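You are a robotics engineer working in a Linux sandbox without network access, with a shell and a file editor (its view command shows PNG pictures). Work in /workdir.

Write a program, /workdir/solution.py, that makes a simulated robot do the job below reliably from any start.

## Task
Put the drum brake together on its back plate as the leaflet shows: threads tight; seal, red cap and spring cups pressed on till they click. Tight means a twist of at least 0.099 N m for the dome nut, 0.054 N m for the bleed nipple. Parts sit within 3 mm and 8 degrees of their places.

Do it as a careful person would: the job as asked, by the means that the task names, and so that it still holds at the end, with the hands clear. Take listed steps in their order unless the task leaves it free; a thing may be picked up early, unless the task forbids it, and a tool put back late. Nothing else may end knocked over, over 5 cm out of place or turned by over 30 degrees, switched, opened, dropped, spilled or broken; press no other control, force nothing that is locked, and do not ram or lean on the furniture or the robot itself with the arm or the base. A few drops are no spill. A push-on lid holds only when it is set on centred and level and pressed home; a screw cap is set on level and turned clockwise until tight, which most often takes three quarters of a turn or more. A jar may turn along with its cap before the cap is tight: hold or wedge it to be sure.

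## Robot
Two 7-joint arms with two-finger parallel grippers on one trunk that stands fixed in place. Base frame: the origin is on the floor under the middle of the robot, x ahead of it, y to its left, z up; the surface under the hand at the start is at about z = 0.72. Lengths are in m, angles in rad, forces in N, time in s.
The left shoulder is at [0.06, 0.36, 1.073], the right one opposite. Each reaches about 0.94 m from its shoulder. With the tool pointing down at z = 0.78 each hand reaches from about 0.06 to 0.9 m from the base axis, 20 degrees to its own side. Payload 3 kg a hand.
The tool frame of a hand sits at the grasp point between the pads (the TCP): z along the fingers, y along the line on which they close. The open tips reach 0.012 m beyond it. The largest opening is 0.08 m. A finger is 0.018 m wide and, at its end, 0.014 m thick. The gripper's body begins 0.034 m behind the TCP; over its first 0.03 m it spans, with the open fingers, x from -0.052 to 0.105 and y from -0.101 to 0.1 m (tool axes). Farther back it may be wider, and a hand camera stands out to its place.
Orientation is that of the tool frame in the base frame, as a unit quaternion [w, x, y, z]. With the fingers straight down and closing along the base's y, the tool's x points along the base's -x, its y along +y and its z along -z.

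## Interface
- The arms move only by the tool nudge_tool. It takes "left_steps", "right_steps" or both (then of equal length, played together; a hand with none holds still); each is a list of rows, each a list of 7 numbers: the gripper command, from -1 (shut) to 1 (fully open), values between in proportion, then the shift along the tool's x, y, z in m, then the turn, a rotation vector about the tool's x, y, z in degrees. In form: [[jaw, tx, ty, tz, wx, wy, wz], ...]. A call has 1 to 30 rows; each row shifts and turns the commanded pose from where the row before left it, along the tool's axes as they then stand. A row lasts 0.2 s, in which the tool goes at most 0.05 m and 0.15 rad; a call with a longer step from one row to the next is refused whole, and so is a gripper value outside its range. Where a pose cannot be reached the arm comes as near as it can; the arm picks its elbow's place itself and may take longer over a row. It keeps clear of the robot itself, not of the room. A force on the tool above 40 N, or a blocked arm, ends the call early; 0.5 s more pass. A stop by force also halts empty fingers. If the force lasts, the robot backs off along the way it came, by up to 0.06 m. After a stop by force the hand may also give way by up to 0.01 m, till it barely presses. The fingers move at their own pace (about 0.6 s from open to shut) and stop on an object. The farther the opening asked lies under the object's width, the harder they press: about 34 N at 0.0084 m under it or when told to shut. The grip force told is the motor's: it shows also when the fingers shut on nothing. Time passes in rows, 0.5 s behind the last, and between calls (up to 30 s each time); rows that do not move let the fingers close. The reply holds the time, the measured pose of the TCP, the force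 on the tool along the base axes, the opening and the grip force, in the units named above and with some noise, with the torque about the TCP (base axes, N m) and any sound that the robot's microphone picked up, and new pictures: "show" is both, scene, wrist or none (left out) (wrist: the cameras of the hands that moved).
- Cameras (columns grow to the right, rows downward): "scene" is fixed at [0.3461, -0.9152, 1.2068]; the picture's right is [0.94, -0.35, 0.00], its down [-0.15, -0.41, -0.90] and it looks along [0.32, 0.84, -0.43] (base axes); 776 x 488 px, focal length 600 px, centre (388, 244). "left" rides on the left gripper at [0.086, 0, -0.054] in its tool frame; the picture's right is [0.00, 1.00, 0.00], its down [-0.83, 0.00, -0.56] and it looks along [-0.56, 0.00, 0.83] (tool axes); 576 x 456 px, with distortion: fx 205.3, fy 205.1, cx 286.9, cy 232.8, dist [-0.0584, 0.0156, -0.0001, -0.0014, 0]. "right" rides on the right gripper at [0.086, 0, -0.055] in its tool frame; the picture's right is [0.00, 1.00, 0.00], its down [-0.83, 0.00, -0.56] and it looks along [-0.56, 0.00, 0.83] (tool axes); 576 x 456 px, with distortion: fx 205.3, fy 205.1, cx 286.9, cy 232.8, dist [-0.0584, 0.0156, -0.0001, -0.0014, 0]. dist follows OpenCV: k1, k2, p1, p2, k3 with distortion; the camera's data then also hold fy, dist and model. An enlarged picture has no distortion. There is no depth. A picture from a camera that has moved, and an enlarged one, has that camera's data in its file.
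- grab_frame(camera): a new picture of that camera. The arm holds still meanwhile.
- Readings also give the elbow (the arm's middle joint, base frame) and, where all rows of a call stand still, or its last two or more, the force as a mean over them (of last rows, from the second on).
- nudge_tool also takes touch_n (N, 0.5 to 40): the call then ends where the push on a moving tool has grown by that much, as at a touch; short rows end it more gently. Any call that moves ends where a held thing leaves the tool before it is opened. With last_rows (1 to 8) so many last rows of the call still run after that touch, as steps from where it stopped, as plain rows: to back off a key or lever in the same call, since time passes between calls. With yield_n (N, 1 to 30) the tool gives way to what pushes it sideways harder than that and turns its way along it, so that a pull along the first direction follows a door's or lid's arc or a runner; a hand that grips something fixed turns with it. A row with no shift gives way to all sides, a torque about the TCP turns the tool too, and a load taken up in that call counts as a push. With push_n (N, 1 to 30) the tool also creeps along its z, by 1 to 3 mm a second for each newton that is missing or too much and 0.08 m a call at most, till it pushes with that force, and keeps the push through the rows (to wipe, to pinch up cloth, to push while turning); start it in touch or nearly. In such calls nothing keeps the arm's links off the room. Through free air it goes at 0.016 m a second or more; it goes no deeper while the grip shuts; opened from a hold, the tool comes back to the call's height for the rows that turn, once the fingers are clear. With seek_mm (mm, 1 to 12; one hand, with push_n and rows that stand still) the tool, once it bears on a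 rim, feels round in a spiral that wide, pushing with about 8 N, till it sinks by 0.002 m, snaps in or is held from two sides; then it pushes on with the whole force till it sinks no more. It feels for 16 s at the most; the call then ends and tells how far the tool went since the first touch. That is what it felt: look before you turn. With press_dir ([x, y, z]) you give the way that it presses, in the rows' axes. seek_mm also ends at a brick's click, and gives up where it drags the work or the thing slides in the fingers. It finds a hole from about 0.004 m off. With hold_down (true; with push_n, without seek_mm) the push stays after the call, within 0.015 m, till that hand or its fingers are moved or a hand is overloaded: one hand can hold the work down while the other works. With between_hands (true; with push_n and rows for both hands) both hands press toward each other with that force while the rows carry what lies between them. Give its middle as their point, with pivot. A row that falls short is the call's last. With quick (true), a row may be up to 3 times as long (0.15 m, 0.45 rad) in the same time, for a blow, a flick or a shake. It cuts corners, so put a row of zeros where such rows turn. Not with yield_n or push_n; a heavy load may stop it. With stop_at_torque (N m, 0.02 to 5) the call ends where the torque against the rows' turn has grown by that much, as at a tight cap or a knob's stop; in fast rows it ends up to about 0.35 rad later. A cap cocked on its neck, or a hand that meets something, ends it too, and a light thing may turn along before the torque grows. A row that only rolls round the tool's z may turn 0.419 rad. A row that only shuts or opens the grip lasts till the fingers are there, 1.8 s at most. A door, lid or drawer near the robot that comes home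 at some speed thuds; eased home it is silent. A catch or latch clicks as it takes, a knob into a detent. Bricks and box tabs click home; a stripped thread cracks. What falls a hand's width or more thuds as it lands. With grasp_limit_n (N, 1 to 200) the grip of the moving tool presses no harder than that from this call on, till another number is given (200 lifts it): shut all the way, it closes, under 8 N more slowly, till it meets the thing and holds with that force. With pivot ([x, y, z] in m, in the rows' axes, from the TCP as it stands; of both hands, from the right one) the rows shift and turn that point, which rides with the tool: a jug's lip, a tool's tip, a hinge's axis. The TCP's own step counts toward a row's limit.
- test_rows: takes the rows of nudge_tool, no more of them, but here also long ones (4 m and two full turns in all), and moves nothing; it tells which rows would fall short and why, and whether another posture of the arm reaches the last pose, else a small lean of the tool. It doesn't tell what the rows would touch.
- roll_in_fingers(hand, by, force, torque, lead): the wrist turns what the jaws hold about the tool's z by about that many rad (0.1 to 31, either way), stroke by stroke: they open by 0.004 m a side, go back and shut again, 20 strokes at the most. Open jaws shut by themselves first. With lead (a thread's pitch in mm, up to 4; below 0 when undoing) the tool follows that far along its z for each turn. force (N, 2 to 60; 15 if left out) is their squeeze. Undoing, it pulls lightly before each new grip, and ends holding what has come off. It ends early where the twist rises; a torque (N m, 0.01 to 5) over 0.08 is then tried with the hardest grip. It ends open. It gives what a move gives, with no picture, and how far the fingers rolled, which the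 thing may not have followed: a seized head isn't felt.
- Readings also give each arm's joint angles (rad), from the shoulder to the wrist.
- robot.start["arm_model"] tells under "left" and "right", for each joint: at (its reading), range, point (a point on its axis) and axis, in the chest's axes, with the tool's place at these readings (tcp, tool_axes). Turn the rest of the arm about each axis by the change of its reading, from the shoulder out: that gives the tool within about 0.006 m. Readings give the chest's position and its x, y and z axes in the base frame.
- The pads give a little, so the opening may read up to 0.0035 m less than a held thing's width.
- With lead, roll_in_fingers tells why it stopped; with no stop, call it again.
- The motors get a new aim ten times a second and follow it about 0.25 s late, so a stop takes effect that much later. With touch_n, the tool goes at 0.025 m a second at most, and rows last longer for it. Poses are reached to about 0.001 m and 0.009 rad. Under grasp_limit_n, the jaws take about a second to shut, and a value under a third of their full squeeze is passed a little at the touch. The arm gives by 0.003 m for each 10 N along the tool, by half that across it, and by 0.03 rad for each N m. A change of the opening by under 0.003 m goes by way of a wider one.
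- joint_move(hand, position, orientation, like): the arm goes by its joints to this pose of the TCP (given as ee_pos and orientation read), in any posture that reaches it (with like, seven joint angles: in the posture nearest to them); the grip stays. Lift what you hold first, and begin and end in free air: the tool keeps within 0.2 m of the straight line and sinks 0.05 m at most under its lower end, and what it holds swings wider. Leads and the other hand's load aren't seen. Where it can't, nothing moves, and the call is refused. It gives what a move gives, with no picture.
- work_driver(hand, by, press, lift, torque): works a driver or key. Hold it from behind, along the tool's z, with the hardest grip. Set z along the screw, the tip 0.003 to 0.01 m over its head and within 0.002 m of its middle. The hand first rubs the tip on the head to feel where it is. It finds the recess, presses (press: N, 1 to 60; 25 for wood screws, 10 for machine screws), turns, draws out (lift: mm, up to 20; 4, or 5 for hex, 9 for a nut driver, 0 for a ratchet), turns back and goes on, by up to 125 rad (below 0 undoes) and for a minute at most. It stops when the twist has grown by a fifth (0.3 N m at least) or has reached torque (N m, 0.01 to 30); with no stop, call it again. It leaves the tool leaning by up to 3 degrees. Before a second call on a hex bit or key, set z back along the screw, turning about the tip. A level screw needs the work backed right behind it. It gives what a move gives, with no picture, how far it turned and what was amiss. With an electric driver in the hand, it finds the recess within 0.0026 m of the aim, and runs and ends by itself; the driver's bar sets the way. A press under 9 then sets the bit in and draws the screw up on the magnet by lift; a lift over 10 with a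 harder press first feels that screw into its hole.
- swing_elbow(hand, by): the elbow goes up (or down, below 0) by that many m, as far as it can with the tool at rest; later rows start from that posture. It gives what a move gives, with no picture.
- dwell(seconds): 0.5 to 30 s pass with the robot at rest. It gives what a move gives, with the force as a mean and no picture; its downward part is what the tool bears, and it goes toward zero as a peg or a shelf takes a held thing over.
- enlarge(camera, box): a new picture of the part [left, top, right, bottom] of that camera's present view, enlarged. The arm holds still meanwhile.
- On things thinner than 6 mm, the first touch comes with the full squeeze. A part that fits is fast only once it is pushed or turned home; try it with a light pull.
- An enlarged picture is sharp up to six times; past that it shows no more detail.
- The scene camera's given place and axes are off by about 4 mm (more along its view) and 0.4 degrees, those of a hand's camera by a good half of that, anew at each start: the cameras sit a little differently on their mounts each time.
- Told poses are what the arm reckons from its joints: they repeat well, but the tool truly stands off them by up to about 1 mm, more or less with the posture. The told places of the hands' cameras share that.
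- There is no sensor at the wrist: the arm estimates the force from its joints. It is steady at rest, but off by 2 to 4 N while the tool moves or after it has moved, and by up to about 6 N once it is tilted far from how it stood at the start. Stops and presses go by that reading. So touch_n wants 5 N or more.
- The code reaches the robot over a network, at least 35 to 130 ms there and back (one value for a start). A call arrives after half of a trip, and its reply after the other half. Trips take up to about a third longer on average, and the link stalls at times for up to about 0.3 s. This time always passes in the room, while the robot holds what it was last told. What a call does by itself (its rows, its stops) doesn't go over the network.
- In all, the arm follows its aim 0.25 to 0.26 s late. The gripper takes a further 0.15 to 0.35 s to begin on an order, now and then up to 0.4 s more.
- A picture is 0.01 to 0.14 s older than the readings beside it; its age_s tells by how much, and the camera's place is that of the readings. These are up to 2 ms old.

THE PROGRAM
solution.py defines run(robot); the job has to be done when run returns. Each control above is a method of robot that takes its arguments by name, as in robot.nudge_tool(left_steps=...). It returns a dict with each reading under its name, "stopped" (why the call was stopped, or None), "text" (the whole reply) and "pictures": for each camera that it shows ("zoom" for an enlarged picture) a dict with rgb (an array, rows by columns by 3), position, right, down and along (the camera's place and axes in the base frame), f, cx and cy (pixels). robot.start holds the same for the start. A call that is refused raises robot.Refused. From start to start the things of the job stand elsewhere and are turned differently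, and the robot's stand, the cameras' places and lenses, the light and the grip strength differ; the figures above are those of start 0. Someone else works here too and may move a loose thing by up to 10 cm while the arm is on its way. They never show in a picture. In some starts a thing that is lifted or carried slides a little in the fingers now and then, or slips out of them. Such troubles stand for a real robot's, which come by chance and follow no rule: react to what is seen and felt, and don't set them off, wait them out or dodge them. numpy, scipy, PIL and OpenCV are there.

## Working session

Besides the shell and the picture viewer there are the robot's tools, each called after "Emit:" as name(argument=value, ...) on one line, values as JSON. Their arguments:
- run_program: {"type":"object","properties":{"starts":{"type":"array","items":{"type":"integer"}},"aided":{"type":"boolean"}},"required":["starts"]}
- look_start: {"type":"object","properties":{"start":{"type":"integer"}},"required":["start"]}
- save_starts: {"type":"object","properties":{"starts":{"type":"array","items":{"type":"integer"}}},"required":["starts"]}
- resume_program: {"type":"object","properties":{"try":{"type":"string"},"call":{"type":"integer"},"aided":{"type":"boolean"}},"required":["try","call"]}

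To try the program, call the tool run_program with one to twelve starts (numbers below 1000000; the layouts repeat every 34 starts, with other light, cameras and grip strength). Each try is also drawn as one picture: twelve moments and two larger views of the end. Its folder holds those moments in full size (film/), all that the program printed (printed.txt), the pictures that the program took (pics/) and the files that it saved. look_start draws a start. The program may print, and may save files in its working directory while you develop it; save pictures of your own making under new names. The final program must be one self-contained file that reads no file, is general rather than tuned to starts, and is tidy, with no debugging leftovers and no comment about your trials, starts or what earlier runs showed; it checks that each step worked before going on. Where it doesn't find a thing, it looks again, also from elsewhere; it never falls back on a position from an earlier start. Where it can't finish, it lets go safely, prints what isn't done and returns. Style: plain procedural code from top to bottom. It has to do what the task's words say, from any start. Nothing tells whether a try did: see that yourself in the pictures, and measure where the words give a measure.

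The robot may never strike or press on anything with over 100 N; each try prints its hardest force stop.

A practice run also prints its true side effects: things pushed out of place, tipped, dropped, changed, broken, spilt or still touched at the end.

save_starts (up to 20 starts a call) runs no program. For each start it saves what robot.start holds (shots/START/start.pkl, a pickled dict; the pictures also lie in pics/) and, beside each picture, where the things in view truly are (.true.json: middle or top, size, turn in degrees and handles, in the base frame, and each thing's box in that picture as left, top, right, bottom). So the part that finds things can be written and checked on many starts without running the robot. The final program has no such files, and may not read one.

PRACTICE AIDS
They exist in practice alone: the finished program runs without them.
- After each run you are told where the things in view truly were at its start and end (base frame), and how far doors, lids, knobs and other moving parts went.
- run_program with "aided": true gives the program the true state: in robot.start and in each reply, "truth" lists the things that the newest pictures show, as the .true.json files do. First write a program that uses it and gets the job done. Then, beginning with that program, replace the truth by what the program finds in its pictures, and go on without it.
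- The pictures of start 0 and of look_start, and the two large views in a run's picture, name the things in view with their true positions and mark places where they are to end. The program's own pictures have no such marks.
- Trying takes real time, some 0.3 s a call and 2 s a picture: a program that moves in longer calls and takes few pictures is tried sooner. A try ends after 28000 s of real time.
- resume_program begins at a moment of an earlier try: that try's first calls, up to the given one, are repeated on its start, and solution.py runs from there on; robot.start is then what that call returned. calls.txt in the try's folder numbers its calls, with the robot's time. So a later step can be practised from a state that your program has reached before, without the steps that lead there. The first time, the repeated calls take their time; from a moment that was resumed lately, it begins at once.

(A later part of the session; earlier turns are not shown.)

```bash
cd /workdir; cat dev/src/a_geo.py dev/src/b_models.py
```

```text
from functools import partial
from itertools import product
from types import SimpleNamespace

import cv2
import numpy as np
from scipy.spatial import cKDTree
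from scipy.spatial.transform import Rotation

# ---------------------------------------------------------------- poses

UP = np.array([0.0, 0.0, 1.0])


def shift(x=0.0, y=0.0, z=0.0):
    pose = np.eye(4)
    pose[:3, 3] = x, y, z
    return pose


def turn(x=0.0, y=0.0, z=0.0):
    """The pose that turns by a rotation vector in degrees."""
    pose = np.eye(4)
    pose[:3, :3] = cv2.Rodrigues(np.radians([x, y, z]))[0]
    return pose


def inverse(pose):
    return np.linalg.inv(pose)


def carry(pose, points):
    return np.asarray(points) @ pose[:3, :3].T + pose[:3, 3]


def turn_of(pose):
    return np.degrees(Rotation.from_matrix(pose[:3, :3]).as_rotvec())


def nudged(pose, step):
    """The pose shifted by step[:3] and turned about its own origin by step[3:], in base axes."""
    moved = turn(*step[3:]) @ pose
    moved[:3, 3] = pose[:3, 3] + step[:3]
    return moved


def step_between(pose, goal):
    return np.r_[goal[:3, 3] - pose[:3, 3], turn_of(goal @ inverse(pose))]


def unit(vectors):
    return vectors / (np.linalg.norm(vectors, axis=-1, keepdims=True) + 1e-12)


def length(vector):
    return float(np.linalg.norm(vector))


def bearing(vector):
    return np.degrees(np.arctan2(vector[..., 1], vector[..., 0]))


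def angle_between(a, b):
    return np.degrees(np.arccos(np.clip(unit(a) @ unit(b), -1, 1)))


# ---------------------------------------------------------------- solids

GRAIN = 0.1


def arc(radius, start, end, count, centre=(0, 0)):
    angles = np.radians(np.linspace(start, end, count))
    return np.c_[np.cos(angles), np.sin(angles)] * radius + centre


def circle(radius, centre=(0, 0), sides=24):
    return arc(radius, 0, 360, sides + 1, centre)[:-1]


def section(loops):
    """A raster of the area inside the first loop and outside the others."""
    corner = np.min(loops[0], 0) - 0.5
    columns, rows = np.ceil((np.max(loops[0], 0) + 0.5 - corner) / GRAIN).astype(int)
    raster = np.zeros((rows, columns), np.uint8)
    cv2.fillPoly(raster, [np.round((loop - corner) / GRAIN).astype(np.int32) for loop in loops], 1)
    return cv2.erode(raster, np.ones((3, 3), np.uint8)) > 0, corner


def turned(profile, at=np.eye(4), sides=24):
    """A solid of revolution; the profile lists (radius, height) from the underside round to the top."""
    profile = np.array(profile, float)
    outline = circle(1, sides=sides)
    skin = np.array([np.c_[outline * radius, np.full(sides, height)] for radius, height in profile])
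    raster, corner = section([np.r_[[[-0.4, profile[0, 1]]], profile, [[-0.4, profile[-1, 1]]]]])
    return dict(round=True, skins=[skin], raster=raster, corner=corner, at=at)


def slab(outline, low, high, holes=(), at=np.eye(4)):
    """An outline with holes, drawn up from one height to another."""
    loops = [np.array(loop, float) for loop in (outline, *holes)]
    skins = []
    for index, loop in enumerate(loops):
        if (cv2.contourArea(loop.astype(np.float32), True) > 0) != (index == 0):
            loop = loop[::-1]
        skins.append(np.array([np.c_[loop, np.full(len(loop), height)] for height in (low, high)]))
    raster, corner = section(loops)
    return dict(round=False, skins=skins, raster=raster, corner=corner, at=at)


def block(x0, x1, y0, y1, z0, z1, holes=(), at=np.eye(4)):
    return slab([(x0, y0), (x1, y0), (x1, y1), (x0, y1)], z0, z1, holes, at)


def shape(solids, pitch):
    """A body made of solids, with points every `pitch` along the borders between its facets."""
    borders = []
    for solid in solids:
        corners = np.concatenate([skin.reshape(-1, 3) for skin in solid["skins"]])
        solid["bounds"] = corners.min(0), corners.max(0)
        for skin in solid["skins"]:
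            beside = np.roll(skin, -1, 1)
            facets = unit(np.cross(beside[1:] - skin[:-1], skin[1:] - beside[:-1]))
            lid = np.broadcast_to(UP, facets[:1].shape)
            rings = skin, beside, np.r_[-lid, facets], np.r_[facets, lid]
            ribs = skin[:-1], skin[1:], np.roll(facets, 1, 1), facets
            for lines in rings, ribs:
                start, end, one, other = (part.reshape(-1, 3) for part in lines)
                spans = np.linalg.norm(end - start, axis=1)
                if lines is rings:
                    reach = np.r_[0, np.cumsum(spans)]
                    marks = np.arange(pitch / 2, reach[-1], pitch)
                    line = np.searchsorted(reach, marks) - 1
                    share = (marks - reach[line]) / spans[line]
                else:
                    counts = np.round(spans / pitch).astype(int)
                    line = np.repeat(np.arange(len(spans)), counts)
                    share = (np.arange(len(line)) - (np.cumsum(counts) - counts)[line] + 0.5) / counts[line]
                axes = solid["at"][:3, :3].T
                points = carry(solid["at"], start[line] + (end - start)[line] * share[:, None])
                borders.append([points, unit(end - start)[line] @ axes, one[line] @ axes, other[line] @ axes])
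    points, along, one, other = (np.concatenate(column) for column in zip(*borders))
    body = dict(solids=solids)
    lifted = points + 0.25 * unit(one + other)
    bare = ~inside(body, lifted)
    body.update(points=points[bare], lifted=lifted[bare], along=along[bare], one=one[bare], other=other[bare])
    body["sharp"] = np.sum(one * other, 1)[bare] < 0.87
    body["radius"] = np.linalg.norm(points, axis=1).max()
    skin = np.concatenate([body["points"], *(faces(solid) for solid in solids if not solid["round"])])
    body["cloud"] = skin[np.unique(np.round(skin / max(1.5, 2 * pitch)), axis=0, return_index=True)[1]]
    return body


def faces(solid):
    """Points on the two flat faces of a slab."""
    flat = np.argwhere(solid["raster"][::20, ::20])[:, ::-1] * 20 * GRAIN + solid["corner"]
    return np.concatenate([carry(solid["at"], np.c_[flat, np.full(len(flat), z)]) for _, _, z in solid["bounds"]])


def inside(body, points):
    within = np.zeros(len(points), bool)
    for solid in body["solids"]:
        local = (points - solid["at"][:3, 3]) @ solid["at"][:3, :3]
        low, high = solid["bounds"]
        near = np.flatnonzero((local[:, 2] > low[2] + GRAIN) & (local[:, 2] < high[2] - GRAIN)
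                              & (local[:, 0] > low[0]) & (local[:, 0] < high[0])
                              & (local[:, 1] > low[1]) & (local[:, 1] < high[1]))
        x, y, z = local[near].T
        flat = np.c_[np.hypot(x, y), z] if solid["round"] else np.c_[x, y]
        column, row = np.round((flat - solid["corner"]) / GRAIN).astype(int).T
        within[near] |= solid["raster"][row, np.minimum(column, solid["raster"].shape[1] - 1)]
    return within

# ---------------------------------------------------------------- the parts

TABLE = 720.0
DOWN = turn(y=180)
TIP = 12.0
STUDS = [(-21, -63), (21, -63)]
PINS = [(-66, 0), (66, 0)]
BOARD_TOP, PLATE_FLOOR, PLATE_RADIUS = 9.0, 21.0, 98.0

PLATE = shape([
    turned([(20, 0), (20, 17.2)], sides=8),
    turned([(97.9, 17.2), (97.9, 26.8), (94, 26.8), (94, 17.2)], sides=36),
    slab(circle(96, sides=36), 17.2, PLATE_FLOOR, [circle(3.5, (x, 64)) for x in (-12, 12)]),
    turned([(30, 21), (30, 30.1), (29.1, 31), (22.9, 31), (22, 30.1), (22, 25.6), (12, 25.6), (12, 21)], sides=32),
    *[turned([(2.4, 21), (2.4, 57.3), (1.7, 58)], shift(*pin), 16) for pin in PINS],
    *[turned([(7.9, 21), (7.9, 33.6), (4.8, 33.6), (4.8, 40), (4, 41), (4, 47), (3.2, 47.8)], shift(*stud))
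      for stud in STUDS]], 1.0)

SPRING_BOARD = shape([
    block(-124, 124, -89, 89, 0, BOARD_TOP), block(57, 101, 49, 71, 9, 19), block(-11, 1, 53.5, 65.5, 9, 19),
    block(59, 107, -2, 6, 9, 19),
    *[turned([(3.3, 9), (3.3, 14)], shift(x, y), 12) for x in (-93, -31) for y in (0, -59)],
    *[turned([(4.5, 9), (4.5, 15)], shift(x, -59), 12) for x in (31, 93)]], 2.0)

SHOE_BOARD = shape([block(-139, 139, -94.5, 94.5, 0, BOARD_TOP),
                    *[block(99, 117, y - 9, y + 9, 9, 23, [circle(3.4, (108, y))]) for y in (-52, 52)]], 2.0)

SEAL = shape([turned([(20.9, -6), (21.7, -5.2), (21.7, 5.2), (20.9, 6), (18.7, 6), (17.9, 5.2), (17.9, 0.6),
                      (12.9, 0.5), (12.9, -5.3), (13.2, -6)], sides=32)], 0.8)

BARREL_END = [(12.9, 21.7), (11.9, 21.7), (11.9, 26), (7.9, 31), (5, 31), (5, 34)]
CYLINDER = shape([
    turned([(r, -z) for r, z in BARREL_END[::-1]] + BARREL_END, shift(z=3) @ turn(y=90)),
    turned([(8, 3), (8, 21.2), (7.2, 22), (4.1, 22), (3.3, 21.2), (3.3, 8)]),
    block(-19.6, 19.6, -10.8, 10.8, -13.7, -2),
    *[turned([(2, -22), (2.8, -21.2), (2.8, -13.7)], shift(x), 16) for x in (-12, 12)]], 0.7)

NIPPLE = shape([turned([(2.4, -11.5), (3, -10.9), (3, -5.8)]), slab(circle(6.95, sides=6), -5.8, 1.6),
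                turned([(5.8, 1), (5.8, 2.5), (3.5, 2.5), (3.5, 10.5), (2.5, 11.5)])], 0.35)

CAP = shape([turned([(6.05, -7), (6.4, -6.65), (6.4, 5), (4.1, 7)])], 0.35)

NUT = shape([slab(circle(8.15, sides=6), -8.5, 0.8),
             turned([(6.8, 0.4), (6.8, 1.9), (6.27, 1.9), (5.55, 4.8), (3.2, 7), (0.2, 8.5)])], 0.35)

SPRING = shape([turned([*arc(0.92, -90, 0, 5, (5.64, -6)), *arc(0.92, 0, 180, 9, (5.64, 6)),
                        *arc(0.92, 180, 270, 5, (5.64, -6))])], 0.35)

CUP = shape([turned([(8.65, -4), (9, -3.65), (9, 3.65), (8.65, 4), (7.9, 4), (7.55, 3.65), (7.55, -1.8),
                     (3.3, -1.8), (2.7, -2.4), (2.7, -4)])], 0.4)

LINK = shape([slab([*arc(9.85, -90, 0, 6, (22.85, -1.05)), *arc(9.85, 0, 90, 6, (22.85, 1.05)),
                    *arc(5.2, 90, 180, 6, (-27.45, 5.7)), *arc(5.2, 180, 270, 6, (-27.45, -5.7))],
                   -1.9, 1.9, [circle(5.68, (x, 0)) for x in (-21, 21)])], 0.6)

SHOE_HUB = shift(-46, 3)
SHOE = shape([
    slab([(41.5, -67.5), (23.9, -76.3), (12.3, -73.9), (7.5, -63.1), (12.3, -54.2), (35, -38.8), (49.8, -16.1),
          (50.7, 13), (36.1, 38.2), (36.2, 70.4), *arc(80, 54.8, -48.1, 14)],
         -2, 2, [circle(5.75, STUDS[1]), circle(3.43, PINS[1]), circle(3.43, (52.1, 34.1))], SHOE_HUB),
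    slab([*arc(79.43, -48.1, 54.8, 20), *arc(81.05, 54.8, -48.1, 20)], -14.75, 14.75, at=SHOE_HUB),
    slab([*arc(81.05, -46, 52.7, 20), *arc(84.97, 52.7, -46, 20)], -14.6, 14.6, at=SHOE_HUB)], 1.0)

STRUT = shape([turned([(5, -43.7), (5, 43.7)], turn(y=90)), turned([(9.8, -2.05), (9.8, 2.05)], turn(y=90)),
               *[block(41.3, 60, -5.8, 5.8, -4.8, -1.7, at=turn(z=end)) for end in (0, 180)],
               *[turned([(2.2, -13), (2.9, -12.3), (2.9, -4.8)], shift(x), 16) for x in (-52.1, 52.1)]], 0.7)


def finger_solids(at):
    """One finger, with the face of its pad at y = 0."""
    side = [(8.8, -5.5), *arc(4.4, 0, 90, 5, (4.4, 7.5)), *arc(4.4, 90, 180, 5, (-4.4, 7.5)), (-8.8, -5.5)]
    shank = [(7.62, 0), (15.47, 0), (25.43, -17), (17.7, -17)]
    return [slab(side, -9.37, 0, at=at @ turn(x=90)), slab(side, -14.26, -9.37, at=at @ turn(x=90)),
            *[slab(shank, low, high, at=at @ shift(8.8 * s, 0, -5.7) @ turn(y=-4.5 * s) @ turn(z=90) @ turn(x=90))
              for s, low, high in ((1, -12, 0), (-1, 0, 12))]]


FINGER = shape(finger_solids(np.eye(4)), 0.8)
OPEN_FINGERS = shape([solid for side in (0, 180) for solid in finger_solids(turn(z=side) @ shift(y=39.85))], 0.4)

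# The hand behind the fingertips, with some room around it: x, y and z ranges in the tool frame.
HAND_BOXES = np.array([(-26, 26, -106, 106, -62, -30), (-36, 36, -108, 108, -110, -62),
                       (-56, -30, -30, 30, -105, -56), (78, 98, -18, 18, -70, -43), (70, 112, -18, 18, -95, -56),
                       (-65, 85, -65, 65, -260, -95)], float).reshape(-1, 3, 2)


def pinch(x=0.0, y=0.0, z=0.0, yaw=0.0):
    """A place to grip from above; the jaws close along y once it is turned by the yaw."""
    return shift(x, y, z) @ turn(z=yaw) @ DOWN


def grasps(place, width, bites, asides=(0,), cost=0.0, shut=0.0):
    """Poses of the tool in a part's frame, at every lean about the line on which the jaws close.

    bites: how far the tips reach past the place. asides: how far it may lie off the middle of the pads.
    shut: the opening to ask for.
    """
    return [SimpleNamespace(pose=place @ turn(y=lean) @ shift(aside, 0, bite - TIP), width=width, shut=shut,
                            cost=cost + rank + abs(aside) / 4)
            for lean in range(-180, 180, 10) for rank, bite in enumerate(bites) for aside in asides]


def small_grasps(heights, widths, bites, end_to_end):
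    """Grasps across a small round or six-sided part, and by its two ends for when it lies."""
    across = [grasps(pinch(z=height, yaw=30 * corners), width, bites, (0, -2.5, 2.5), rank + 2 * corners)
              for rank, height in enumerate(heights) for corners, width in enumerate(widths)]
    return sum(across, grasps(turn(x=90), end_to_end, [2], cost=4))


def spins(count):
    return [turn(z=angle) for angle in np.arange(count) * 360 / count]


def kind(name, body, tint, twins, grasps=(), seats=(), entry=0, onto=None, socket=None, click=False, torque=None,
         pitch=None, rests=(np.eye(4),), dark=False):
    """What is known about a kind of thing.

    tint, dark: its colour. twins: turns that leave it the same. seats: its places in the plate's frame.
    entry: how far above the seat it meets its mate. onto, socket: the part that it goes into, if not the plate,
    and where. click, torque, pitch: how it is made fast. rests: the ways in which it lies, the handiest first.
    """
    return SimpleNamespace(**locals(), stencils={})


GREY, WOOD, TRAY_BLUE = (-0.018, -0.033), (0.06, 0.08), (-0.1, -0.13)
ROUND = spins(24)
ENDS_AND_SIDE = [turn(x=roll) for roll in (0, 90, 180)]

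BACK_PLATE = kind("back plate", PLATE, GREY, spins(1), sum((grasps(spin @ pinch(z=26), 60, [3]) for spin in ROUND), []))
BOARDS = [kind("shoe board", SHOE_BOARD, WOOD, spins(1)), kind("spring board", SPRING_BOARD, WOOD, spins(1))]

STEPS = [
    kind("hub seal", SEAL, (0.3, 0.045), ROUND,
         grasps(pinch(0, 19.2, 4.6), 4.8, [3]) + grasps(pinch(), 42, [2.5, 1], (0, -2.5, 2.5), 14, shut=40.5)
         + grasps(shift(y=16) @ turn(x=90), 12, [2], cost=14, shut=9),
         [shift(z=32.3)], 4.8, click=True, rests=ENDS_AND_SIDE),
    kind("wheel cylinder", CYLINDER, GREY, spins(2),
         grasps(pinch(z=3), 26, [7, 4]) + grasps(pinch(z=3, yaw=90), 68, [6, 3], cost=3),
         [shift(0, 64, 35.5)], 8.3, rests=[turn(x=roll) for roll in (0, 83)], dark=True),
    kind("bleed nipple", NIPPLE, (0.01, 0.005), spins(6), small_grasps([-1.5, 0.5], [12, 13.9], [2.8, 1.5], 23),
         [shift(0, 64, 64.1)], 4.9, CYLINDER, (0, 0, 22), torque=0.054, pitch=0.7, rests=ENDS_AND_SIDE[:2], dark=True),
    kind("dust cap", CAP, (0.48, 0), ROUND, small_grasps([0, 2.5], [12.8], [5, 3.5, 2], 14),
         [shift(0, 64, 73.5)], 9, CYLINDER, (0, 0, 22), click=True, rests=ENDS_AND_SIDE),
    kind("brake shoe", SHOE, GREY, spins(1),
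         sum((grasps(SHOE_HUB @ turn(z=angle) @ turn(x=side) @ pinch(82.2, 0, 9, yaw), 5.6, [5.5], cost=abs(angle + 10) / 25)
              for angle in (-14, -24, 14) for side in (0, 180) for yaw in (90, 270)), []),
         [shift(z=36.4) @ turn(y=side) @ inverse(SHOE_HUB) for side in (0, 180)], 24.2, rests=ENDS_AND_SIDE[::2]),
    kind("anchor link", LINK, GREY, [np.eye(4), turn(x=180)],
         grasps(pinch(), 22, [4, 1.2, 0.5]) + grasps(pinch(yaw=180), 22, [4, 1.2, 0.5]), [shift(0, -63, 40.5)], 10),
    kind("dome nut", NUT, (0.08, 0.2), spins(6), small_grasps([-3.5, -1], [14, 16.3], [3.5, 2], 17),
         [shift(*stud, 50.8) for stud in STUDS], 6.1, torque=0.099, pitch=1.0, rests=ENDS_AND_SIDE[:2]),
    kind("adjuster strut", STRUT, (0.06, 0.19), spins(2), grasps(pinch(yaw=90), 4, [-5.5]), [shift(0, 34.1, 43.2)], 8.2,
         SHOE, carry(SHOE_HUB, (52.1, 34.1, 0)), rests=[turn(x=roll) for roll in (0, 50, 100, 140, 180)]),
    kind("steady spring", SPRING, (-0.09, -0.27), [spin @ turn(y=end) for spin in ROUND for end in (0, 180)],
         small_grasps([1, 3.5], [13], [4, 2.3], 14), [shift(*pin, 45.4) for pin in PINS], 19.6, rests=ENDS_AND_SIDE[:2]),
    kind("spring cup", CUP, GREY, ROUND, small_grasps([0], [18], [3, 1.8], 8), [shift(*pin, 56) for pin in PINS], 6,
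         click=True, rests=ENDS_AND_SIDE)]


# The order in which things are looked for: the large and plain ones first, as they explain away false leads.
SEARCH_ORDER = [BACK_PLATE, *BOARDS[::-1], *(STEPS[index] for index in (4, 5, 7, 1, 0, 8, 3, 9, 6, 2))]
```

```bash
cd /workdir; cat dev/src/c_see.py dev/src/d_arm.py
```

```text
# ---------------------------------------------------------------- fitting shapes to pictures

SIGHT = np.cumsum(np.minimum(0.3 * 1.15 ** np.arange(56), 2.0))


def project(view, points):
    """Pixels and depths of points in the base frame."""
    local = (points - view["pose"][:3, 3]) @ view["pose"][:3, :3]
    depth = np.maximum(local[..., 2], 1.0)
    return local[..., :2] / depth[..., None] * view["f"] + view["centre"], depth


def in_picture(view, pixels, border=3):
    rows, columns = view["image"].shape[:2]
    return np.all((pixels > border) & (pixels < (columns - border - 1, rows - border - 1)), -1)


def hidden(body, pose, points, eye):
    """Which points the body hides from the eye."""
    points, eye = carry(inverse(pose), points), carry(inverse(pose), eye)
    rays = unit(eye - points)
    ahead = -np.sum(points * rays, 1)
    half_chord = np.sqrt(np.maximum(body["radius"] ** 2 - np.sum(points ** 2, 1) + ahead ** 2, 0))
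    near = np.flatnonzero((half_chord > 0) & (ahead + half_chord > 0))
    reach = np.maximum(ahead - half_chord, 0)[near, None] + SIGHT[SIGHT < 2 * body["radius"]]
    probes = points[near, None] + rays[near, None] * reach[..., None]
    covered = np.zeros(len(points), bool)
    covered[near] = inside(body, probes.reshape(-1, 3)).reshape(reach.shape).any(1)
    return covered


def edges_in_view(body, pose, view, screens=(), most=500):
    """Indices of the body's edge points that the picture shows, and which of them lie on a contour."""
    eye = view["pose"][:3, 3]
    rays = carry(inverse(pose), eye) - body["points"]
    one, other = np.sum(rays * body["one"], 1) > 0, np.sum(rays * body["other"], 1) > 0
    seen = np.flatnonzero((one != other) | (body["sharp"] & one))
    seen = seen[in_picture(view, project(view, carry(pose, body["points"][seen]))[0])]
    seen = seen[np.linspace(0, len(seen) - 1, min(len(seen), most)).astype(int)]
    for screen, place in [(body, pose), *screens]:
        seen = seen[~hidden(screen, place, carry(pose, body["lifted"][seen]), eye)]
    return seen, (one != other)[seen]


def edge_pixels(body, pose, view, seen):
    """Where edge points fall in the picture, the normals there, and how a step of the pose moves them."""
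    points = carry(pose, body["points"][seen])
    pixels, depth = project(view, points)
    along = unit(project(view, points + 0.1 * body["along"][seen] @ pose[:3, :3].T)[0] - pixels)
    normals = np.c_[-along[:, 1], along[:, 0]]
    slant = np.sum(normals * (pixels - view["centre"]), 1)
    by_shift = np.c_[normals * view["f"], -slant] / depth[:, None] @ view["pose"][:3, :3].T
    return pixels, normals, np.c_[by_shift, np.radians(np.cross(points - pose[:3, 3], by_shift))]


def edge_peaks(view, pixels, normals, span):
    """Offsets and strengths of the picture's edges along each normal."""
    offsets = np.arange(-span - 2, span + 3, dtype=float)
    lines = pixels[:, None] + normals[:, None] * offsets[:, None]
    colour = 0
    for aside in -2, 0, 2:
        where = (lines + aside * normals[:, None, ::-1] * (1, -1)).astype(np.float32)
        colour = colour + cv2.remap(view["image"], where, None, cv2.INTER_LINEAR, borderMode=cv2.BORDER_REPLICATE)
    slope = np.linalg.norm(colour[:, 2:] - colour[:, :-2], axis=2) / 6
    before, here, after = slope[:, :-2], slope[:, 1:-1], slope[:, 2:]
    fine = np.clip(0.5 * (after - before) / np.maximum(2 * here - before - after, 1e-6), -0.5, 0.5)
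    strength = here ** 2 / (here ** 2 + FAINT ** 2) * ((here >= before) & (here > after))
    return offsets[2:-2] + fine, strength


FAINT = 0.3


def fit(body, pose, views, give, search=2.0, screens=(), belief=None):
    """Moves the pose till the body's edges lie on those of the pictures.

    `give` is how far the pose may stray from `belief` (a shift and a turn in base axes, or their
    covariance), `search` how far from its edges to look. Returns the pose and the share of edges met.
    """
    belief = pose if belief is None else belief
    stiffness = np.linalg.inv(np.diag(np.square(give)) if np.ndim(give) == 1 else give)
    met = 0.0
    for widths in ([search, search * 0.7, search * 0.5, search * 0.35], [search * 0.3, search * 0.2, 0.15], [0.1] * 3):
        rows = []
        for view in views:
            seen, contour = edges_in_view(body, pose, view, [*screens, *view["screens"]])
            if len(seen) > 5:
                pixels, normals, effect = edge_pixels(body, pose, view, seen)
                scale = view["f"] / project(view, pose[:3, 3])[1]
                offsets, strength = edge_peaks(view, pixels, normals, int(min(2.5 * widths[0] * scale + 3, 50)))
                rows.append((effect, offsets, strength, np.where(contour, 1.0, 0.5), scale))
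        if not rows:
            return pose, 0.0
        step, pull = np.zeros(6), step_between(pose, belief)
        for width in np.repeat(widths, 2):
            matrix, vector, shares = stiffness.copy(), stiffness @ pull, []
            for effect, offsets, strength, worth, scale in rows:
                blur = max(width * scale, 0.8)
                votes = strength * np.exp(-0.5 * ((offsets - (effect @ step)[:, None]) / blur) ** 2)
                total = votes.sum(1) + 1e-9
                weight = worth * total / (total + 0.15) / (0.7 * blur) ** 2 * min(1, 60 / len(worth))
                matrix += effect.T @ (effect * weight[:, None])
                vector += effect.T @ (weight * np.sum(votes * offsets, 1) / total)
                shares.append((votes.max(1) @ worth, worth.sum()))
            step = np.linalg.solve(matrix, vector)
            met = np.divide(*np.sum(shares, 0))
        pose = nudged(pose, step)
    return pose, met


def developed(rgb):
    """The picture as smooth floats, with the shadows opened up."""
    return cv2.GaussianBlur(np.sqrt(rgb.astype(np.float32) + 6), (0, 0), 0.7)


def edge_field(image, blur, faint=FAINT):
    """Edges as vectors of twice their angle, so that both signs of contrast count alike."""
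    across, down = (cv2.Sobel(image, cv2.CV_32F, *order, scale=1 / 8) for order in ((1, 0), (0, 1)))
    xx, yy, xy = (np.einsum("ijk,ijk->ij", a, b) for a, b in ((across, across), (down, down), (across, down)))
    return cv2.GaussianBlur(np.dstack([xx - yy, 2 * xy]) / (xx + yy + faint ** 2)[..., None], (0, 0), blur)


def doubled(normals):
    return np.stack([normals[..., 0] ** 2 - normals[..., 1] ** 2, 2 * normals[..., 0] * normals[..., 1]], -1)


def agreement(body, poses, views, blur, screens=()):
    """How well the edges agree with the pictures, for each of many poses that look alike."""
    middle = poses[len(poses) // 2]
    scores = np.zeros(len(poses))
    for view in views:
        seen, _ = edges_in_view(body, middle, view, [*screens, *view["screens"]], 120)
        width = max(round(blur * view["f"] / project(view, middle[:3, 3])[1]), 1)
        if ("field", width) not in view:
            view["field", width] = edge_field(view["image"], width)
        field = view["field", width]
        points = body["points"][seen] @ poses[:, :3, :3].transpose(0, 2, 1) + poses[:, None, :3, 3]
        pixels = project(view, points)[0]
        along = unit(project(view, points + body["along"][seen] @ poses[:, :3, :3].transpose(0, 2, 1))[0] - pixels)
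        column, row = np.clip(np.round(pixels), 0, np.array(field.shape[1::-1]) - 1).astype(int).transpose(2, 0, 1)
        scores -= np.sum(np.sum(field[row, column] * doubled(along), 2) * in_picture(view, pixels), 1) / (len(seen) + 10)
    return scores


def likeliest(body, poses, views, blur, count, screens=()):
    poses = np.array(poses)
    return list(poses[np.argsort(-agreement(body, poses, views, blur, screens))[:count]])
# ---------------------------------------------------------------- arms and cameras

HANDS = ("left", "right")
SIDE = {"left": 1, "right": -1}
STRETCH = 719.0
CAMERA = shift(85.6, 0, -54.8) @ turn(y=-34.21) @ turn(z=90)


class Setback(Exception):
    """A step did not go as meant."""


def lose(thing, how="is not where it should be"):
    """Gives up the step, so that the thing is looked for anew."""
    thing.missing = True
    raise Setback(f"the {thing.kind.name} {how}")


def order(job, control, **arguments):
    """Calls the robot, keeps its readings, and notes clicks and a part that slips out."""
    try:
        reply = getattr(job.robot, control)(**arguments)
    except job.robot.Refused as refusal:
        raise Setback(f"the robot refused a move: {refusal}")
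    job.now.update(reply)
    sounds = [line for line in reply["text"].splitlines() if line.startswith("heard")]
    job.clicked |= any("snap" in sound or "click" in sound for sound in sounds)
    if job.held and "held thing left" in (reply["stopped"] or ""):
        held, job.held = job.held, None
        held.thing.pose = tool(job, held.hand) @ held.place
        lose(held.thing, "has slipped out")
    return reply


def tool(job, hand):
    pose = shift(*np.multiply(job.now[hand + "_ee_pos"], 1000))
    pose[:3, :3] = Rotation.from_quat(np.roll(job.now[hand + "_orientation"], -1)).as_matrix()
    return pose


def opening(job, hand):
    return 1000 * job.now[hand + "_grip_width"]


def from_shoulder(hand, pose):
    return pose[..., :3, 3] - (60, 360 * SIDE[hand], 1073)


def slack(hand, pose):
    """How much farther the arm could stretch at these poses of the tool."""
    axis = pose[..., :3, 2]
    flange = from_shoulder(hand, pose) - 207 * axis
    axial = np.sum(flange * axis, -1)
    return STRETCH - np.hypot(np.linalg.norm(flange - axial[..., None] * axis, axis=-1) - 88, axial)


def attitude(hand, pose):
    """Splits the tool's orientation into a heading and a lean in its own axes; also gives the wrist's twist."""
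    up = pose[..., 2, :3]
    lean = unit(np.cross(UP, up)) * np.degrees(np.arccos(np.clip(-up[..., 2:], -1, 1)))
    heading = np.degrees(np.arctan2(-pose[..., 1, 0] - pose[..., 0, 1], pose[..., 1, 1] - pose[..., 0, 0]))
    middle = bearing(from_shoulder(hand, pose)) - 45 * SIDE[hand]
    twist = (heading - middle + 180) % 360 - 180
    return middle + twist, lean, twist


def posed(position, heading, lean=(0, 0, 0)):
    return shift(*position) @ turn(z=heading) @ DOWN @ turn(*lean)


def follow(job, hand, path, **options):
    """Plays the tool through the poses, a row each, till they end or a call is stopped."""
    steps = [inverse(a) @ b for a, b in zip([tool(job, hand), *path], path)]
    rows = [np.r_[step[:3, 3] / 1000, turn_of(step)] for step in steps]
    for first in range(0, len(rows), 30):
        reply = play(job, hand, rows[first:first + 30], **options)
        if reply["stopped"] or length(tool(job, hand)[:3, 3] - path[min(first + 30, len(path)) - 1][:3, 3]) > 15:
            break
    return reply


def line(start, goal, pace):
    step = step_between(start, goal)
    count = int(max(length(step[:3]) / pace, length(step[3:]) / 7)) + 1
    return [nudged(start, step * k / count) for k in range(1, count + 1)]


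def glide(job, hand, goal, pace=12, **options):
    return follow(job, hand, line(tool(job, hand), goal, pace), **options)


def arrived(job, hand, goal, within=3):
    step = step_between(tool(job, hand), goal)
    return length(step[:3]) < within and length(step[3:]) < within


def hand_corners(width):
    tips = [(x, y, z) for x, z in ((4.4, 12), (7.5, 10.6), (8.8, 7.5)) for y in (width / 2, width / 2 + 14.3)]
    tips = np.concatenate([np.multiply(tips, (x, y, 1)) for x in (-1, 1) for y in (-1, 1)])
    boxes = [(x, y, z) for xs, ys, zs in HAND_BOXES for x in xs for y in ys for z in zs]
    return np.r_[tips, boxes]


def raised(job, hand, pose, height):
    """The pose, lifted if need be till the hand and what it holds are at that height."""
    points = hand_corners(opening(job, hand))
    if job.held and job.held.hand == hand:
        points = np.r_[points, carry(job.held.place, job.held.thing.body["points"])]
    return shift(z=max(0, height - carry(pose, points)[:, 2].min())) @ pose


def safe_height(job):
    return 25 + max([TABLE + 60] + [points[:, 2].max() for points in clouds(job)])


def overhead_path(job, hand, goal):
    """Poses that lead up over everything on the table, across, and down to the goal."""
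    here, height = tool(job, hand), safe_height(job)
    start, end = raised(job, hand, here, height), raised(job, hand, goal, height)
    (heading, lean, _), (new_heading, new_lean, _) = attitude(hand, start), attitude(hand, end)
    swing = abs(new_heading - heading) + length(new_lean - lean)
    count = int(1.25 * max(length(end[:3, 3] - start[:3, 3]) / 40, swing / 8)) + 2
    speeds = np.minimum(np.minimum(np.arange(count), np.arange(count)[::-1]) + 1, 1 + count / 6)
    across = [posed(start[:3, 3] + (end - start)[:3, 3] * share, heading + (new_heading - heading) * share,
                    lean + (new_lean - lean) * share) for share in np.cumsum(speeds) / speeds.sum()]
    across = [raised(job, hand, pose, height) for pose in across]
    across = [pose for a, b in zip([start, *across], across) for pose in line(a, b, 45)]
    return line(here, start, 20) + across + line(end, goal, 20)


def travel(job, hand, goal):
    """Takes the tool to the goal, once the other arm is out of the way."""
    if job.busy not in (None, hand):
        travel(job, job.busy, parking(job.busy))
    job.busy = hand
    for attempt in range(4):
        if attempt == 2:
            renew_posture(job, hand)
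        if follow(job, hand, overhead_path(job, hand, goal))["stopped"]:
            raise Setback(f"the {hand} arm was stopped on its way: {job.now['stopped']}")
        if abs(job.now[hand + "_joint angles"][2]) > 1:
            order(job, "swing_elbow", hand=hand, by=0.3)
        if arrived(job, hand, goal):
            return
    raise Setback(f"the {hand} arm does not get there")


def renew_posture(job, hand):
    """Unwinds an arm that has come to the end of a joint, high over the table."""
    goal = posed((560, 360 * SIDE[hand], 1040), 0)
    follow(job, hand, overhead_path(job, hand, goal))
    order(job, "joint_move", hand=hand, position=(goal[:3, 3] / 1000).tolist(), orientation=[0.0, 0.0, 1.0, 0.0],
          like=[0.0, 0.0, 0.0, 2.1, 0.0, 1.0, 0.0])


def parking(hand):
    return posed((380, 500 * SIDE[hand], 1000), 0)


def home_in(job, hand, goal):
    """Sinks to the goal in short steps and corrects with each; that way the joints settle best."""
    for _ in range(12):
        here = tool(job, hand)
        error = step_between(here, goal)
        if error[2] > -0.7:
            return
        step = error * (0.7 if length(error[:2]) < 1 else 1)
        step[2] = max(error[2], -2.5)
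        if follow(job, hand, line(here, nudged(here, step), 1.4))["stopped"]:
            raise Setback(f"the {hand} hand was stopped: {job.now['stopped']}")


def descend(job, hand, depth, pace, touch):
    return glide(job, hand, shift(z=-depth) @ tool(job, hand), pace, touch_n=touch)


def ascend(job, hand, height, pace=6):
    return glide(job, hand, shift(z=height) @ tool(job, hand), pace)


def play(job, hand, rows, **options):
    """Plays rows of shifts in m and turns in degrees, with the jaws as they are."""
    return order(job, "nudge_tool", **{hand + "_steps": [[job.jaw[hand], *map(float, row)] for row in rows]}, **options)


def press(job, hand, force, **options):
    """Pushes straight down with this force, then eases off."""
    down = -tool(job, hand)[2, :3]
    play(job, hand, np.zeros((8, 6)), push_n=force, press_dir=down.tolist(), **options)
    play(job, hand, [np.r_[down * -0.0002 * force, 0, 0, 0]])


def set_jaws(job, hand, width, squeeze=200):
    job.jaw[hand] = float(np.clip(width / 40 - 1, -1, 1))
    if play(job, hand, np.zeros((1, 6)), grasp_limit_n=squeeze)["stopped"]:
        play(job, hand, np.zeros((1, 6)))


def look(job, hand, point, size):
    """An enlarged picture, about `size` high, round a point in the base frame, without the hand's body at its foot."""
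    lens = job.robot.start["pictures"][hand]
    rows, columns = lens["rgb"].shape[:2]
    local = carry(inverse(tool(job, hand) @ job.camera[hand]), point)
    depth = max(local[2], 20)
    corners = (local[:2] + np.array([[-1.0], [1.0]]) * size / 2 * np.array([columns / rows, 1])) / depth
    corners /= 1 + 0.035 * np.sum(np.square(corners.mean(0)))
    low, high = corners * lens["f"] + (lens["cx"], lens["cy"])
    half = np.clip((high - low) / 2, (columns / 12, rows / 12), (columns / 2, rows / 2))
    middle = np.clip((low + high) / 2, half, (columns, rows) - half)
    box = [int(v) for v in (*(middle - half), *(middle + half))]
    picture = order(job, "enlarge", camera=hand, box=box)["pictures"]["zoom"]
    here = tool(job, hand)
    fingers = [(FINGER, here @ turn(z=side) @ shift(y=opening(job, hand) / 2)) for side in (0, 180)]
    rgb = picture["rgb"][:max(int(picture["cy"] + 0.76 * picture["f"]), 20)]
    return dict(rgb=rgb, image=developed(rgb), pose=here @ job.camera[hand], f=picture["f"],
                centre=np.array([picture["cx"], picture["cy"]]) - 0.5, screens=fingers, hand=hand)


def calibrate(job, hand):
    """Finds how the camera really sits on its mount, from where it sees the open fingers."""
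    here = tool(job, hand)
    views = [look(job, hand, carry(here, (0, y, 0)), 42) for y in (47, -47)]
    for view in views:
        view.update(pose=job.camera[hand], screens=[])
    give = [5, 5, 5, 0.2, 0.2, 0.2]
    tries = [shift(0.53 * up - 0.85 * far, y, 0.85 * up + 0.53 * far)
             for far in range(-12, 13, 2) for y in np.arange(-5, 5.1, 0.7) for up in np.arange(-5, 5.1, 0.7)]
    fits = [fit(OPEN_FINGERS, pose, views, give, 1.0, belief=np.eye(4))
            for pose in likeliest(OPEN_FINGERS, tries, views, 0.5, 5)]
    pose, met = max(fits, key=lambda found: found[1])
    if met > 0.4:
        job.camera[hand] = inverse(pose) @ job.camera[hand]
    return met > 0.4
```

```bash
cd /workdir; cat dev/src/e_plan.py dev/src/f_watch.py
```

```text
# ---------------------------------------------------------------- choosing grips

SHUT_HAND = hand_corners(0)


def loose(job, kind):
    return [thing for thing in job.things if thing.kind is kind and thing.seat is None]


def others(job, but=None):
    """The things that are known to lie on the table or the plate."""
    held = job.held and job.held.thing
    return [thing for thing in job.things if not (thing is but or thing is held or thing.missing)]


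def clouds(job, but=None):
    return [carry(thing.pose, thing.body["cloud"]) for thing in others(job, but)]


def obstacles(job, point, but):
    """Points on everything that a hand at this point could touch."""
    points = np.concatenate([np.empty((0, 3)), *clouds(job, but)])
    away = np.linalg.norm(points[:, :2] - point[:2], axis=1)
    return points[(away < 220) & (points[:, 2] > max(TABLE + 2, point[2] - 60))]


def gap(values, low, high):
    return np.maximum(np.maximum(low - values, values - high), 0)


def room(pose, points, shut, wide):
    """How near the hand comes to the points and the table while its jaws move between two openings."""
    corners = carry(pose, hand_corners(wide))[:, 2]
    local = carry(inverse(pose), points[points[:, 2] > corners.min() - 6])
    local[:, 1] = abs(local[:, 1])
    tips = local[(abs(local[:, 0]) < 16) & (local[:, 2] > -36)]
    x, y, z = tips.T
    pads = np.hypot(gap(np.hypot(gap(x, -4.4, 4.4), gap(z, -1.1, 7.6)), 0, 4.4), gap(y, shut / 2, wide / 2 + 14.3))
    nearest = min(pads.min(initial=6), corners.min() - TABLE)
    shanks = np.array([((-9.5, 9.5), (shut / 2 + inner, wide / 2 + outer), span)
                       for inner, outer, span in ((7.6, 20.5, (-14, -5.5)), (12.5, 27, (-30, -14)))])
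    for near, boxes in (tips, shanks), (local[local[:, 2] < -24], HAND_BOXES):
        gaps = gap(near[:, None], boxes[:, :, 0], boxes[:, :, 1])
        nearest = min(nearest, np.sqrt(np.sum(gaps ** 2, 2).min(initial=36)))
    return nearest


def strain(hand, poses, spare):
    """How awkward poses are for the arm; infinite where they are out of reach or on the table."""
    reserve = slack(hand, poses) - spare
    _, lean, twist = attitude(hand, poses)
    lowest = poses[..., 2, 3] + (poses[..., 2, :3] @ SHUT_HAND.T).min(-1)
    possible = (poses[..., 2, 2] < -0.46) & (abs(poses[..., 2, 1]) < 0.54) & (abs(twist) < 165)
    cost = abs(lean) @ (1 / 4, 1 / 10, 0) + (twist / 110) ** 4 + abs(twist) / 200 + np.maximum(0, 50 - reserve) / 25
    return np.where(possible & (reserve > 0) & (lowest > TABLE + 1), cost, np.inf)


def shunned(job, hand, pose):
    """A cost for poses like those that went wrong before."""
    steps = [step_between(pose, failure.pose) for failure in job.failures if failure.hand == hand]
    return 4 * sum(length(step[:3]) < 20 and length(step[3:]) < 20 for step in steps)


def cramped(clearance):
    return max(0, 4 - clearance) * 0.6 if clearance > 1 else np.inf


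def landing(job, hold, goals, spare):
    """The best of these poses for the held thing, with its cost."""
    poses = np.array(goals) @ inverse(hold.place)
    strains = strain(hold.hand, poses, spare)
    points = obstacles(job, goals[0][:3, 3], hold.thing)
    least, best = np.inf, None
    for index in np.argsort(strains):
        if strains[index] >= least:
            break
        cost = strains[index] + cramped(room(poses[index], points, hold.width, hold.width + 6))
        cost += shunned(job, hold.hand, poses[index])
        if cost < least:
            least, best = cost, goals[index]
    return least, best


def reachable_grasps(kind, start, goals, spare, hands):
    """Grasps that an arm reaches at the start and at a goal, each with the least that it can cost, cheapest first."""
    places = np.array([grasp.pose for grasp in kind.grasps])
    options = []
    for hand in hands:
        picks = strain(hand, start @ np.array(kind.twins)[:, None] @ places, 8) + [grasp.cost for grasp in kind.grasps]
        usable = np.flatnonzero(picks.min(0) < np.inf)
        for index, put in zip(usable, strain(hand, np.array(goals)[:, None] @ places[usable], spare).min(0)):
            options += [(pick + put, pick, hand, kind.grasps[index], twin)
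                        for pick, twin in zip(picks[:, index], kind.twins) if pick + put < np.inf]
    return sorted(options, key=lambda option: option[0])


def best_hold(job, thing, start, goals, spare=25, hands=HANDS, suits=lambda pose: True):
    """The hold that takes the thing from the start to one of the goals most easily, and its cost."""
    points, own = obstacles(job, start[:3, 3], thing), carry(start, thing.body["cloud"])
    least, best, landings = np.inf, None, {}
    for bound, pick, hand, grasp, twin in reachable_grasps(thing.kind, start, goals, spare, hands):
        if bound >= least:
            break
        hold = SimpleNamespace(hand=hand, thing=thing, twin=twin, width=grasp.width, shut=grasp.shut,
                               pose=start @ twin @ grasp.pose, place=inverse(grasp.pose))
        if (hand, id(grasp)) not in landings:
            landings[hand, id(grasp)] = landing(job, hold, goals, spare)[0]
        for play in 12, 7:
            wide = min(grasp.width + play, 80)
            cost = pick + landings[hand, id(grasp)] + (12 - play) / 5
            if cost < least and suits(hold.pose):
                cost += cramped(room(hold.pose, points, grasp.width, wide)) + shunned(job, hand, hold.pose)
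                if cost < least and room(hold.pose, own, grasp.width + 4, wide) > 0.3:
                    least, best, hold.wide = cost, hold, wide
    return least, best

# ---------------------------------------------------------------- checking where things are

SURE = 0.4


def top_of(thing):
    return carry(thing.pose, thing.body["cloud"])[:, 2].max()


def lowered(body, pose, floor=TABLE):
    return shift(z=floor - carry(pose, body["points"])[:, 2].min()) @ pose


def nearest_rest(kind, pose):
    """The index of the way of resting that is nearest to the pose, and which way is then up in the part."""
    ups = [(index, rest[2, :3] @ twin[:3, :3]) for index, rest in enumerate(kind.rests) for twin in kind.twins]
    return max(ups, key=lambda up: pose[2, :3] @ up[1])


def at_rest(kind, pose):
    up = pose[:3, :3] @ nearest_rest(kind, pose)[1]
    return nudged(pose, np.r_[0, 0, 0, unit(np.cross(up, UP)) * angle_between(up, UP)])


def settled(kind, pose):
    """The pose, set right on the table or on a board if it is as good as resting there."""
    if np.radians(length(step_between(pose, at_rest(kind, pose))[3:])) * kind.body["radius"] < 1:
        pose = at_rest(kind, pose)
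    floors = [lowered(kind.body, pose, floor) for floor in (TABLE, TABLE + BOARD_TOP)]
    return next((resting for resting in floors if abs(resting[2, 3] - pose[2, 3]) < 2), pose)


def screens_for(job, thing):
    return [(other.body, other.pose) for other in job.things if other is not thing and not other.missing and other.kind.grasps
            and length(other.pose[:3, 3] - thing.pose[:3, 3]) < other.body["radius"] + thing.body["radius"] + 30]


def refit(job, thing, views, give, families):
    """Fits the thing from its believed pose and from the likeliest of each family of other poses."""
    screens = screens_for(job, thing)
    starts = [thing.pose] + [pose for family in families for pose in likeliest(thing.body, family, views, 0.7, 2, screens)]
    fits = [fit(thing.body, pose, views, give, 1.5, screens) for pose in starts]
    return max(fits, key=lambda found: found[1])


def grid(reach, pitch):
    steps = np.arange(-reach, reach + 0.01, pitch)
    return [(a, b) for a in steps for b in steps]


def trial_spins(thing):
    """Turns about its own axis that make the thing look different."""
    count = len(thing.kind.twins)
    return [0] if count > 6 else [-20, 0, 20] if count == 6 else [-3, 0, 3]


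def sight(job, hand, thing, within=6):
    """Looks at a resting thing from close by and corrects its pose; tells whether it is there."""
    view = look(job, hand, thing.pose[:3, 3], 2 * (thing.body["radius"] + within) + 10)
    thing.pose = settled(thing.kind, thing.pose)
    tilt = 0.3 if abs(thing.pose[2, :3]).max() > 0.9999 else 3
    families = [[shift(x, y) @ thing.pose @ turn(z=spin) for x, y in grid(within, 1)] for spin in trial_spins(thing)]
    pose, met = refit(job, thing, [view], [3, 3, 0.6, tilt, tilt, 6], families)
    if met > SURE:
        thing.pose = pose
    return met > SURE


def sight_held(job, view):
    """Corrects the pose of the held thing in the fingers; tells whether it is there.

    A thing slides along the fingers, and the camera judges depth poorly, so a shift across them needs good evidence.
    """
    held = job.held
    thing, here = held.thing, tool(job, held.hand)
    thing.pose = here @ held.gripped
    axes = np.kron(np.eye(2), here[:3, :3])
    fits = []
    for across, give in ([0], 0.1), (np.arange(-4, 4.1, 0.8), 1.5):
        families = [[here @ shift(x, 0, z) @ held.gripped @ turn(z=spin) for x in across for z in np.arange(-3, 9, 0.6)]
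                    for spin in (trial_spins(thing) if len(thing.kind.twins) == 6 else [0])]
        spread = axes @ np.diag(np.square([give, 0.5, 0.7, 2, 4, 4])) @ axes.T
        fits.append(refit(job, thing, [view], spread, families))
    (along, met_along), (free, met_free) = fits
    trusted = met_free > met_along + 0.1 or length(step_between(along, free)[:3]) < 1.2
    pose, met = (free, met_free) if trusted else (along, met_along)
    if met > SURE:
        thing.pose, held.place = pose, inverse(here) @ pose
    return met > SURE


def move_plate(job, pose):
    job.plate.pose = pose
    for thing in job.things:
        if thing.seat is not None:
            thing.pose = pose @ thing.seat


def look_plate(job, hand):
    return look(job, hand, carry(job.plate.pose, (0, 0, 30)), 210)


def sight_plate(job, views, within=4):
    """Corrects the pose of the plate and of all that is on it; tells whether it is there."""
    if job.held:
        job.held.thing.pose = tool(job, job.held.hand) @ job.held.place
    family = [shift(x, y) @ job.plate.pose for x, y in grid(within, 1)]
    pose, met = refit(job, job.plate, views, [3, 3, 1, 0.3, 0.3, 3], [family])
    if met > SURE:
        move_plate(job, pose)
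    return met > SURE


def sight_seated(job, thing, views):
    pose, met = refit(job, thing, views, [1, 1, 0.3, 0.5, 0.5, 1.5], [])
    if met > SURE:
        thing.pose, thing.seat = pose, inverse(job.plate.pose) @ pose
    return met > SURE


def mates(job, kind):
    return [thing for thing in job.things if thing.seat is not None and thing.body is kind.onto]


def seat_pose(job, kind, seat):
    """Where the seat is, given the play of the parts that it lies in."""
    pose = job.plate.pose @ seat
    sockets = np.array([carry(mate.pose, kind.socket) for mate in mates(job, kind)])
    if len(sockets) == 2:
        pose = pose @ turn(z=(bearing(sockets[0] - sockets[1]) - bearing(pose[:3, 0]) + 90) % 180 - 90)
    if len(sockets):
        pose[:2, 3] = sockets.mean(0)[:2]
    return pose


def on_seat(job, thing, seat, height):
    """Whether the thing is in line with its seat, and less than this height above it."""
    goal = seat_pose(job, thing.kind, seat)
    step = min((step_between(goal @ twin, thing.pose) for twin in thing.kind.twins), key=lambda step: length(step[3:]))
    askew = length(step[3:5] if len(thing.kind.twins) > 2 else step[3:])
    return length(step[:2]) < 2.6 and -3 < step[2] < height and askew < 6


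def check_seat(job, thing, seat, height):
    """Draws the hand back and makes sure that the thing is on its seat."""
    hand, on_plate = job.busy, inverse(job.plate.pose) @ thing.pose
    ascend(job, hand, 25)
    views = [look(job, hand, thing.pose[:3, 3], 2 * thing.body["radius"] + 20), look_plate(job, hand)]
    if not sight_plate(job, views):
        thing.missing = True
        lose(job.plate)
    thing.pose = job.plate.pose @ on_plate
    families = [[shift(x, y) @ thing.pose @ turn(z=spin) for x, y in grid(3, 1)] for spin in trial_spins(thing)]
    thing.pose, met = refit(job, thing, views[:1], [1.5, 1.5, 0.6, 3, 3, 6], families)
    if met < SURE or not on_seat(job, thing, seat, height):
        raise Setback(f"the {thing.kind.name} is not on its seat")
```

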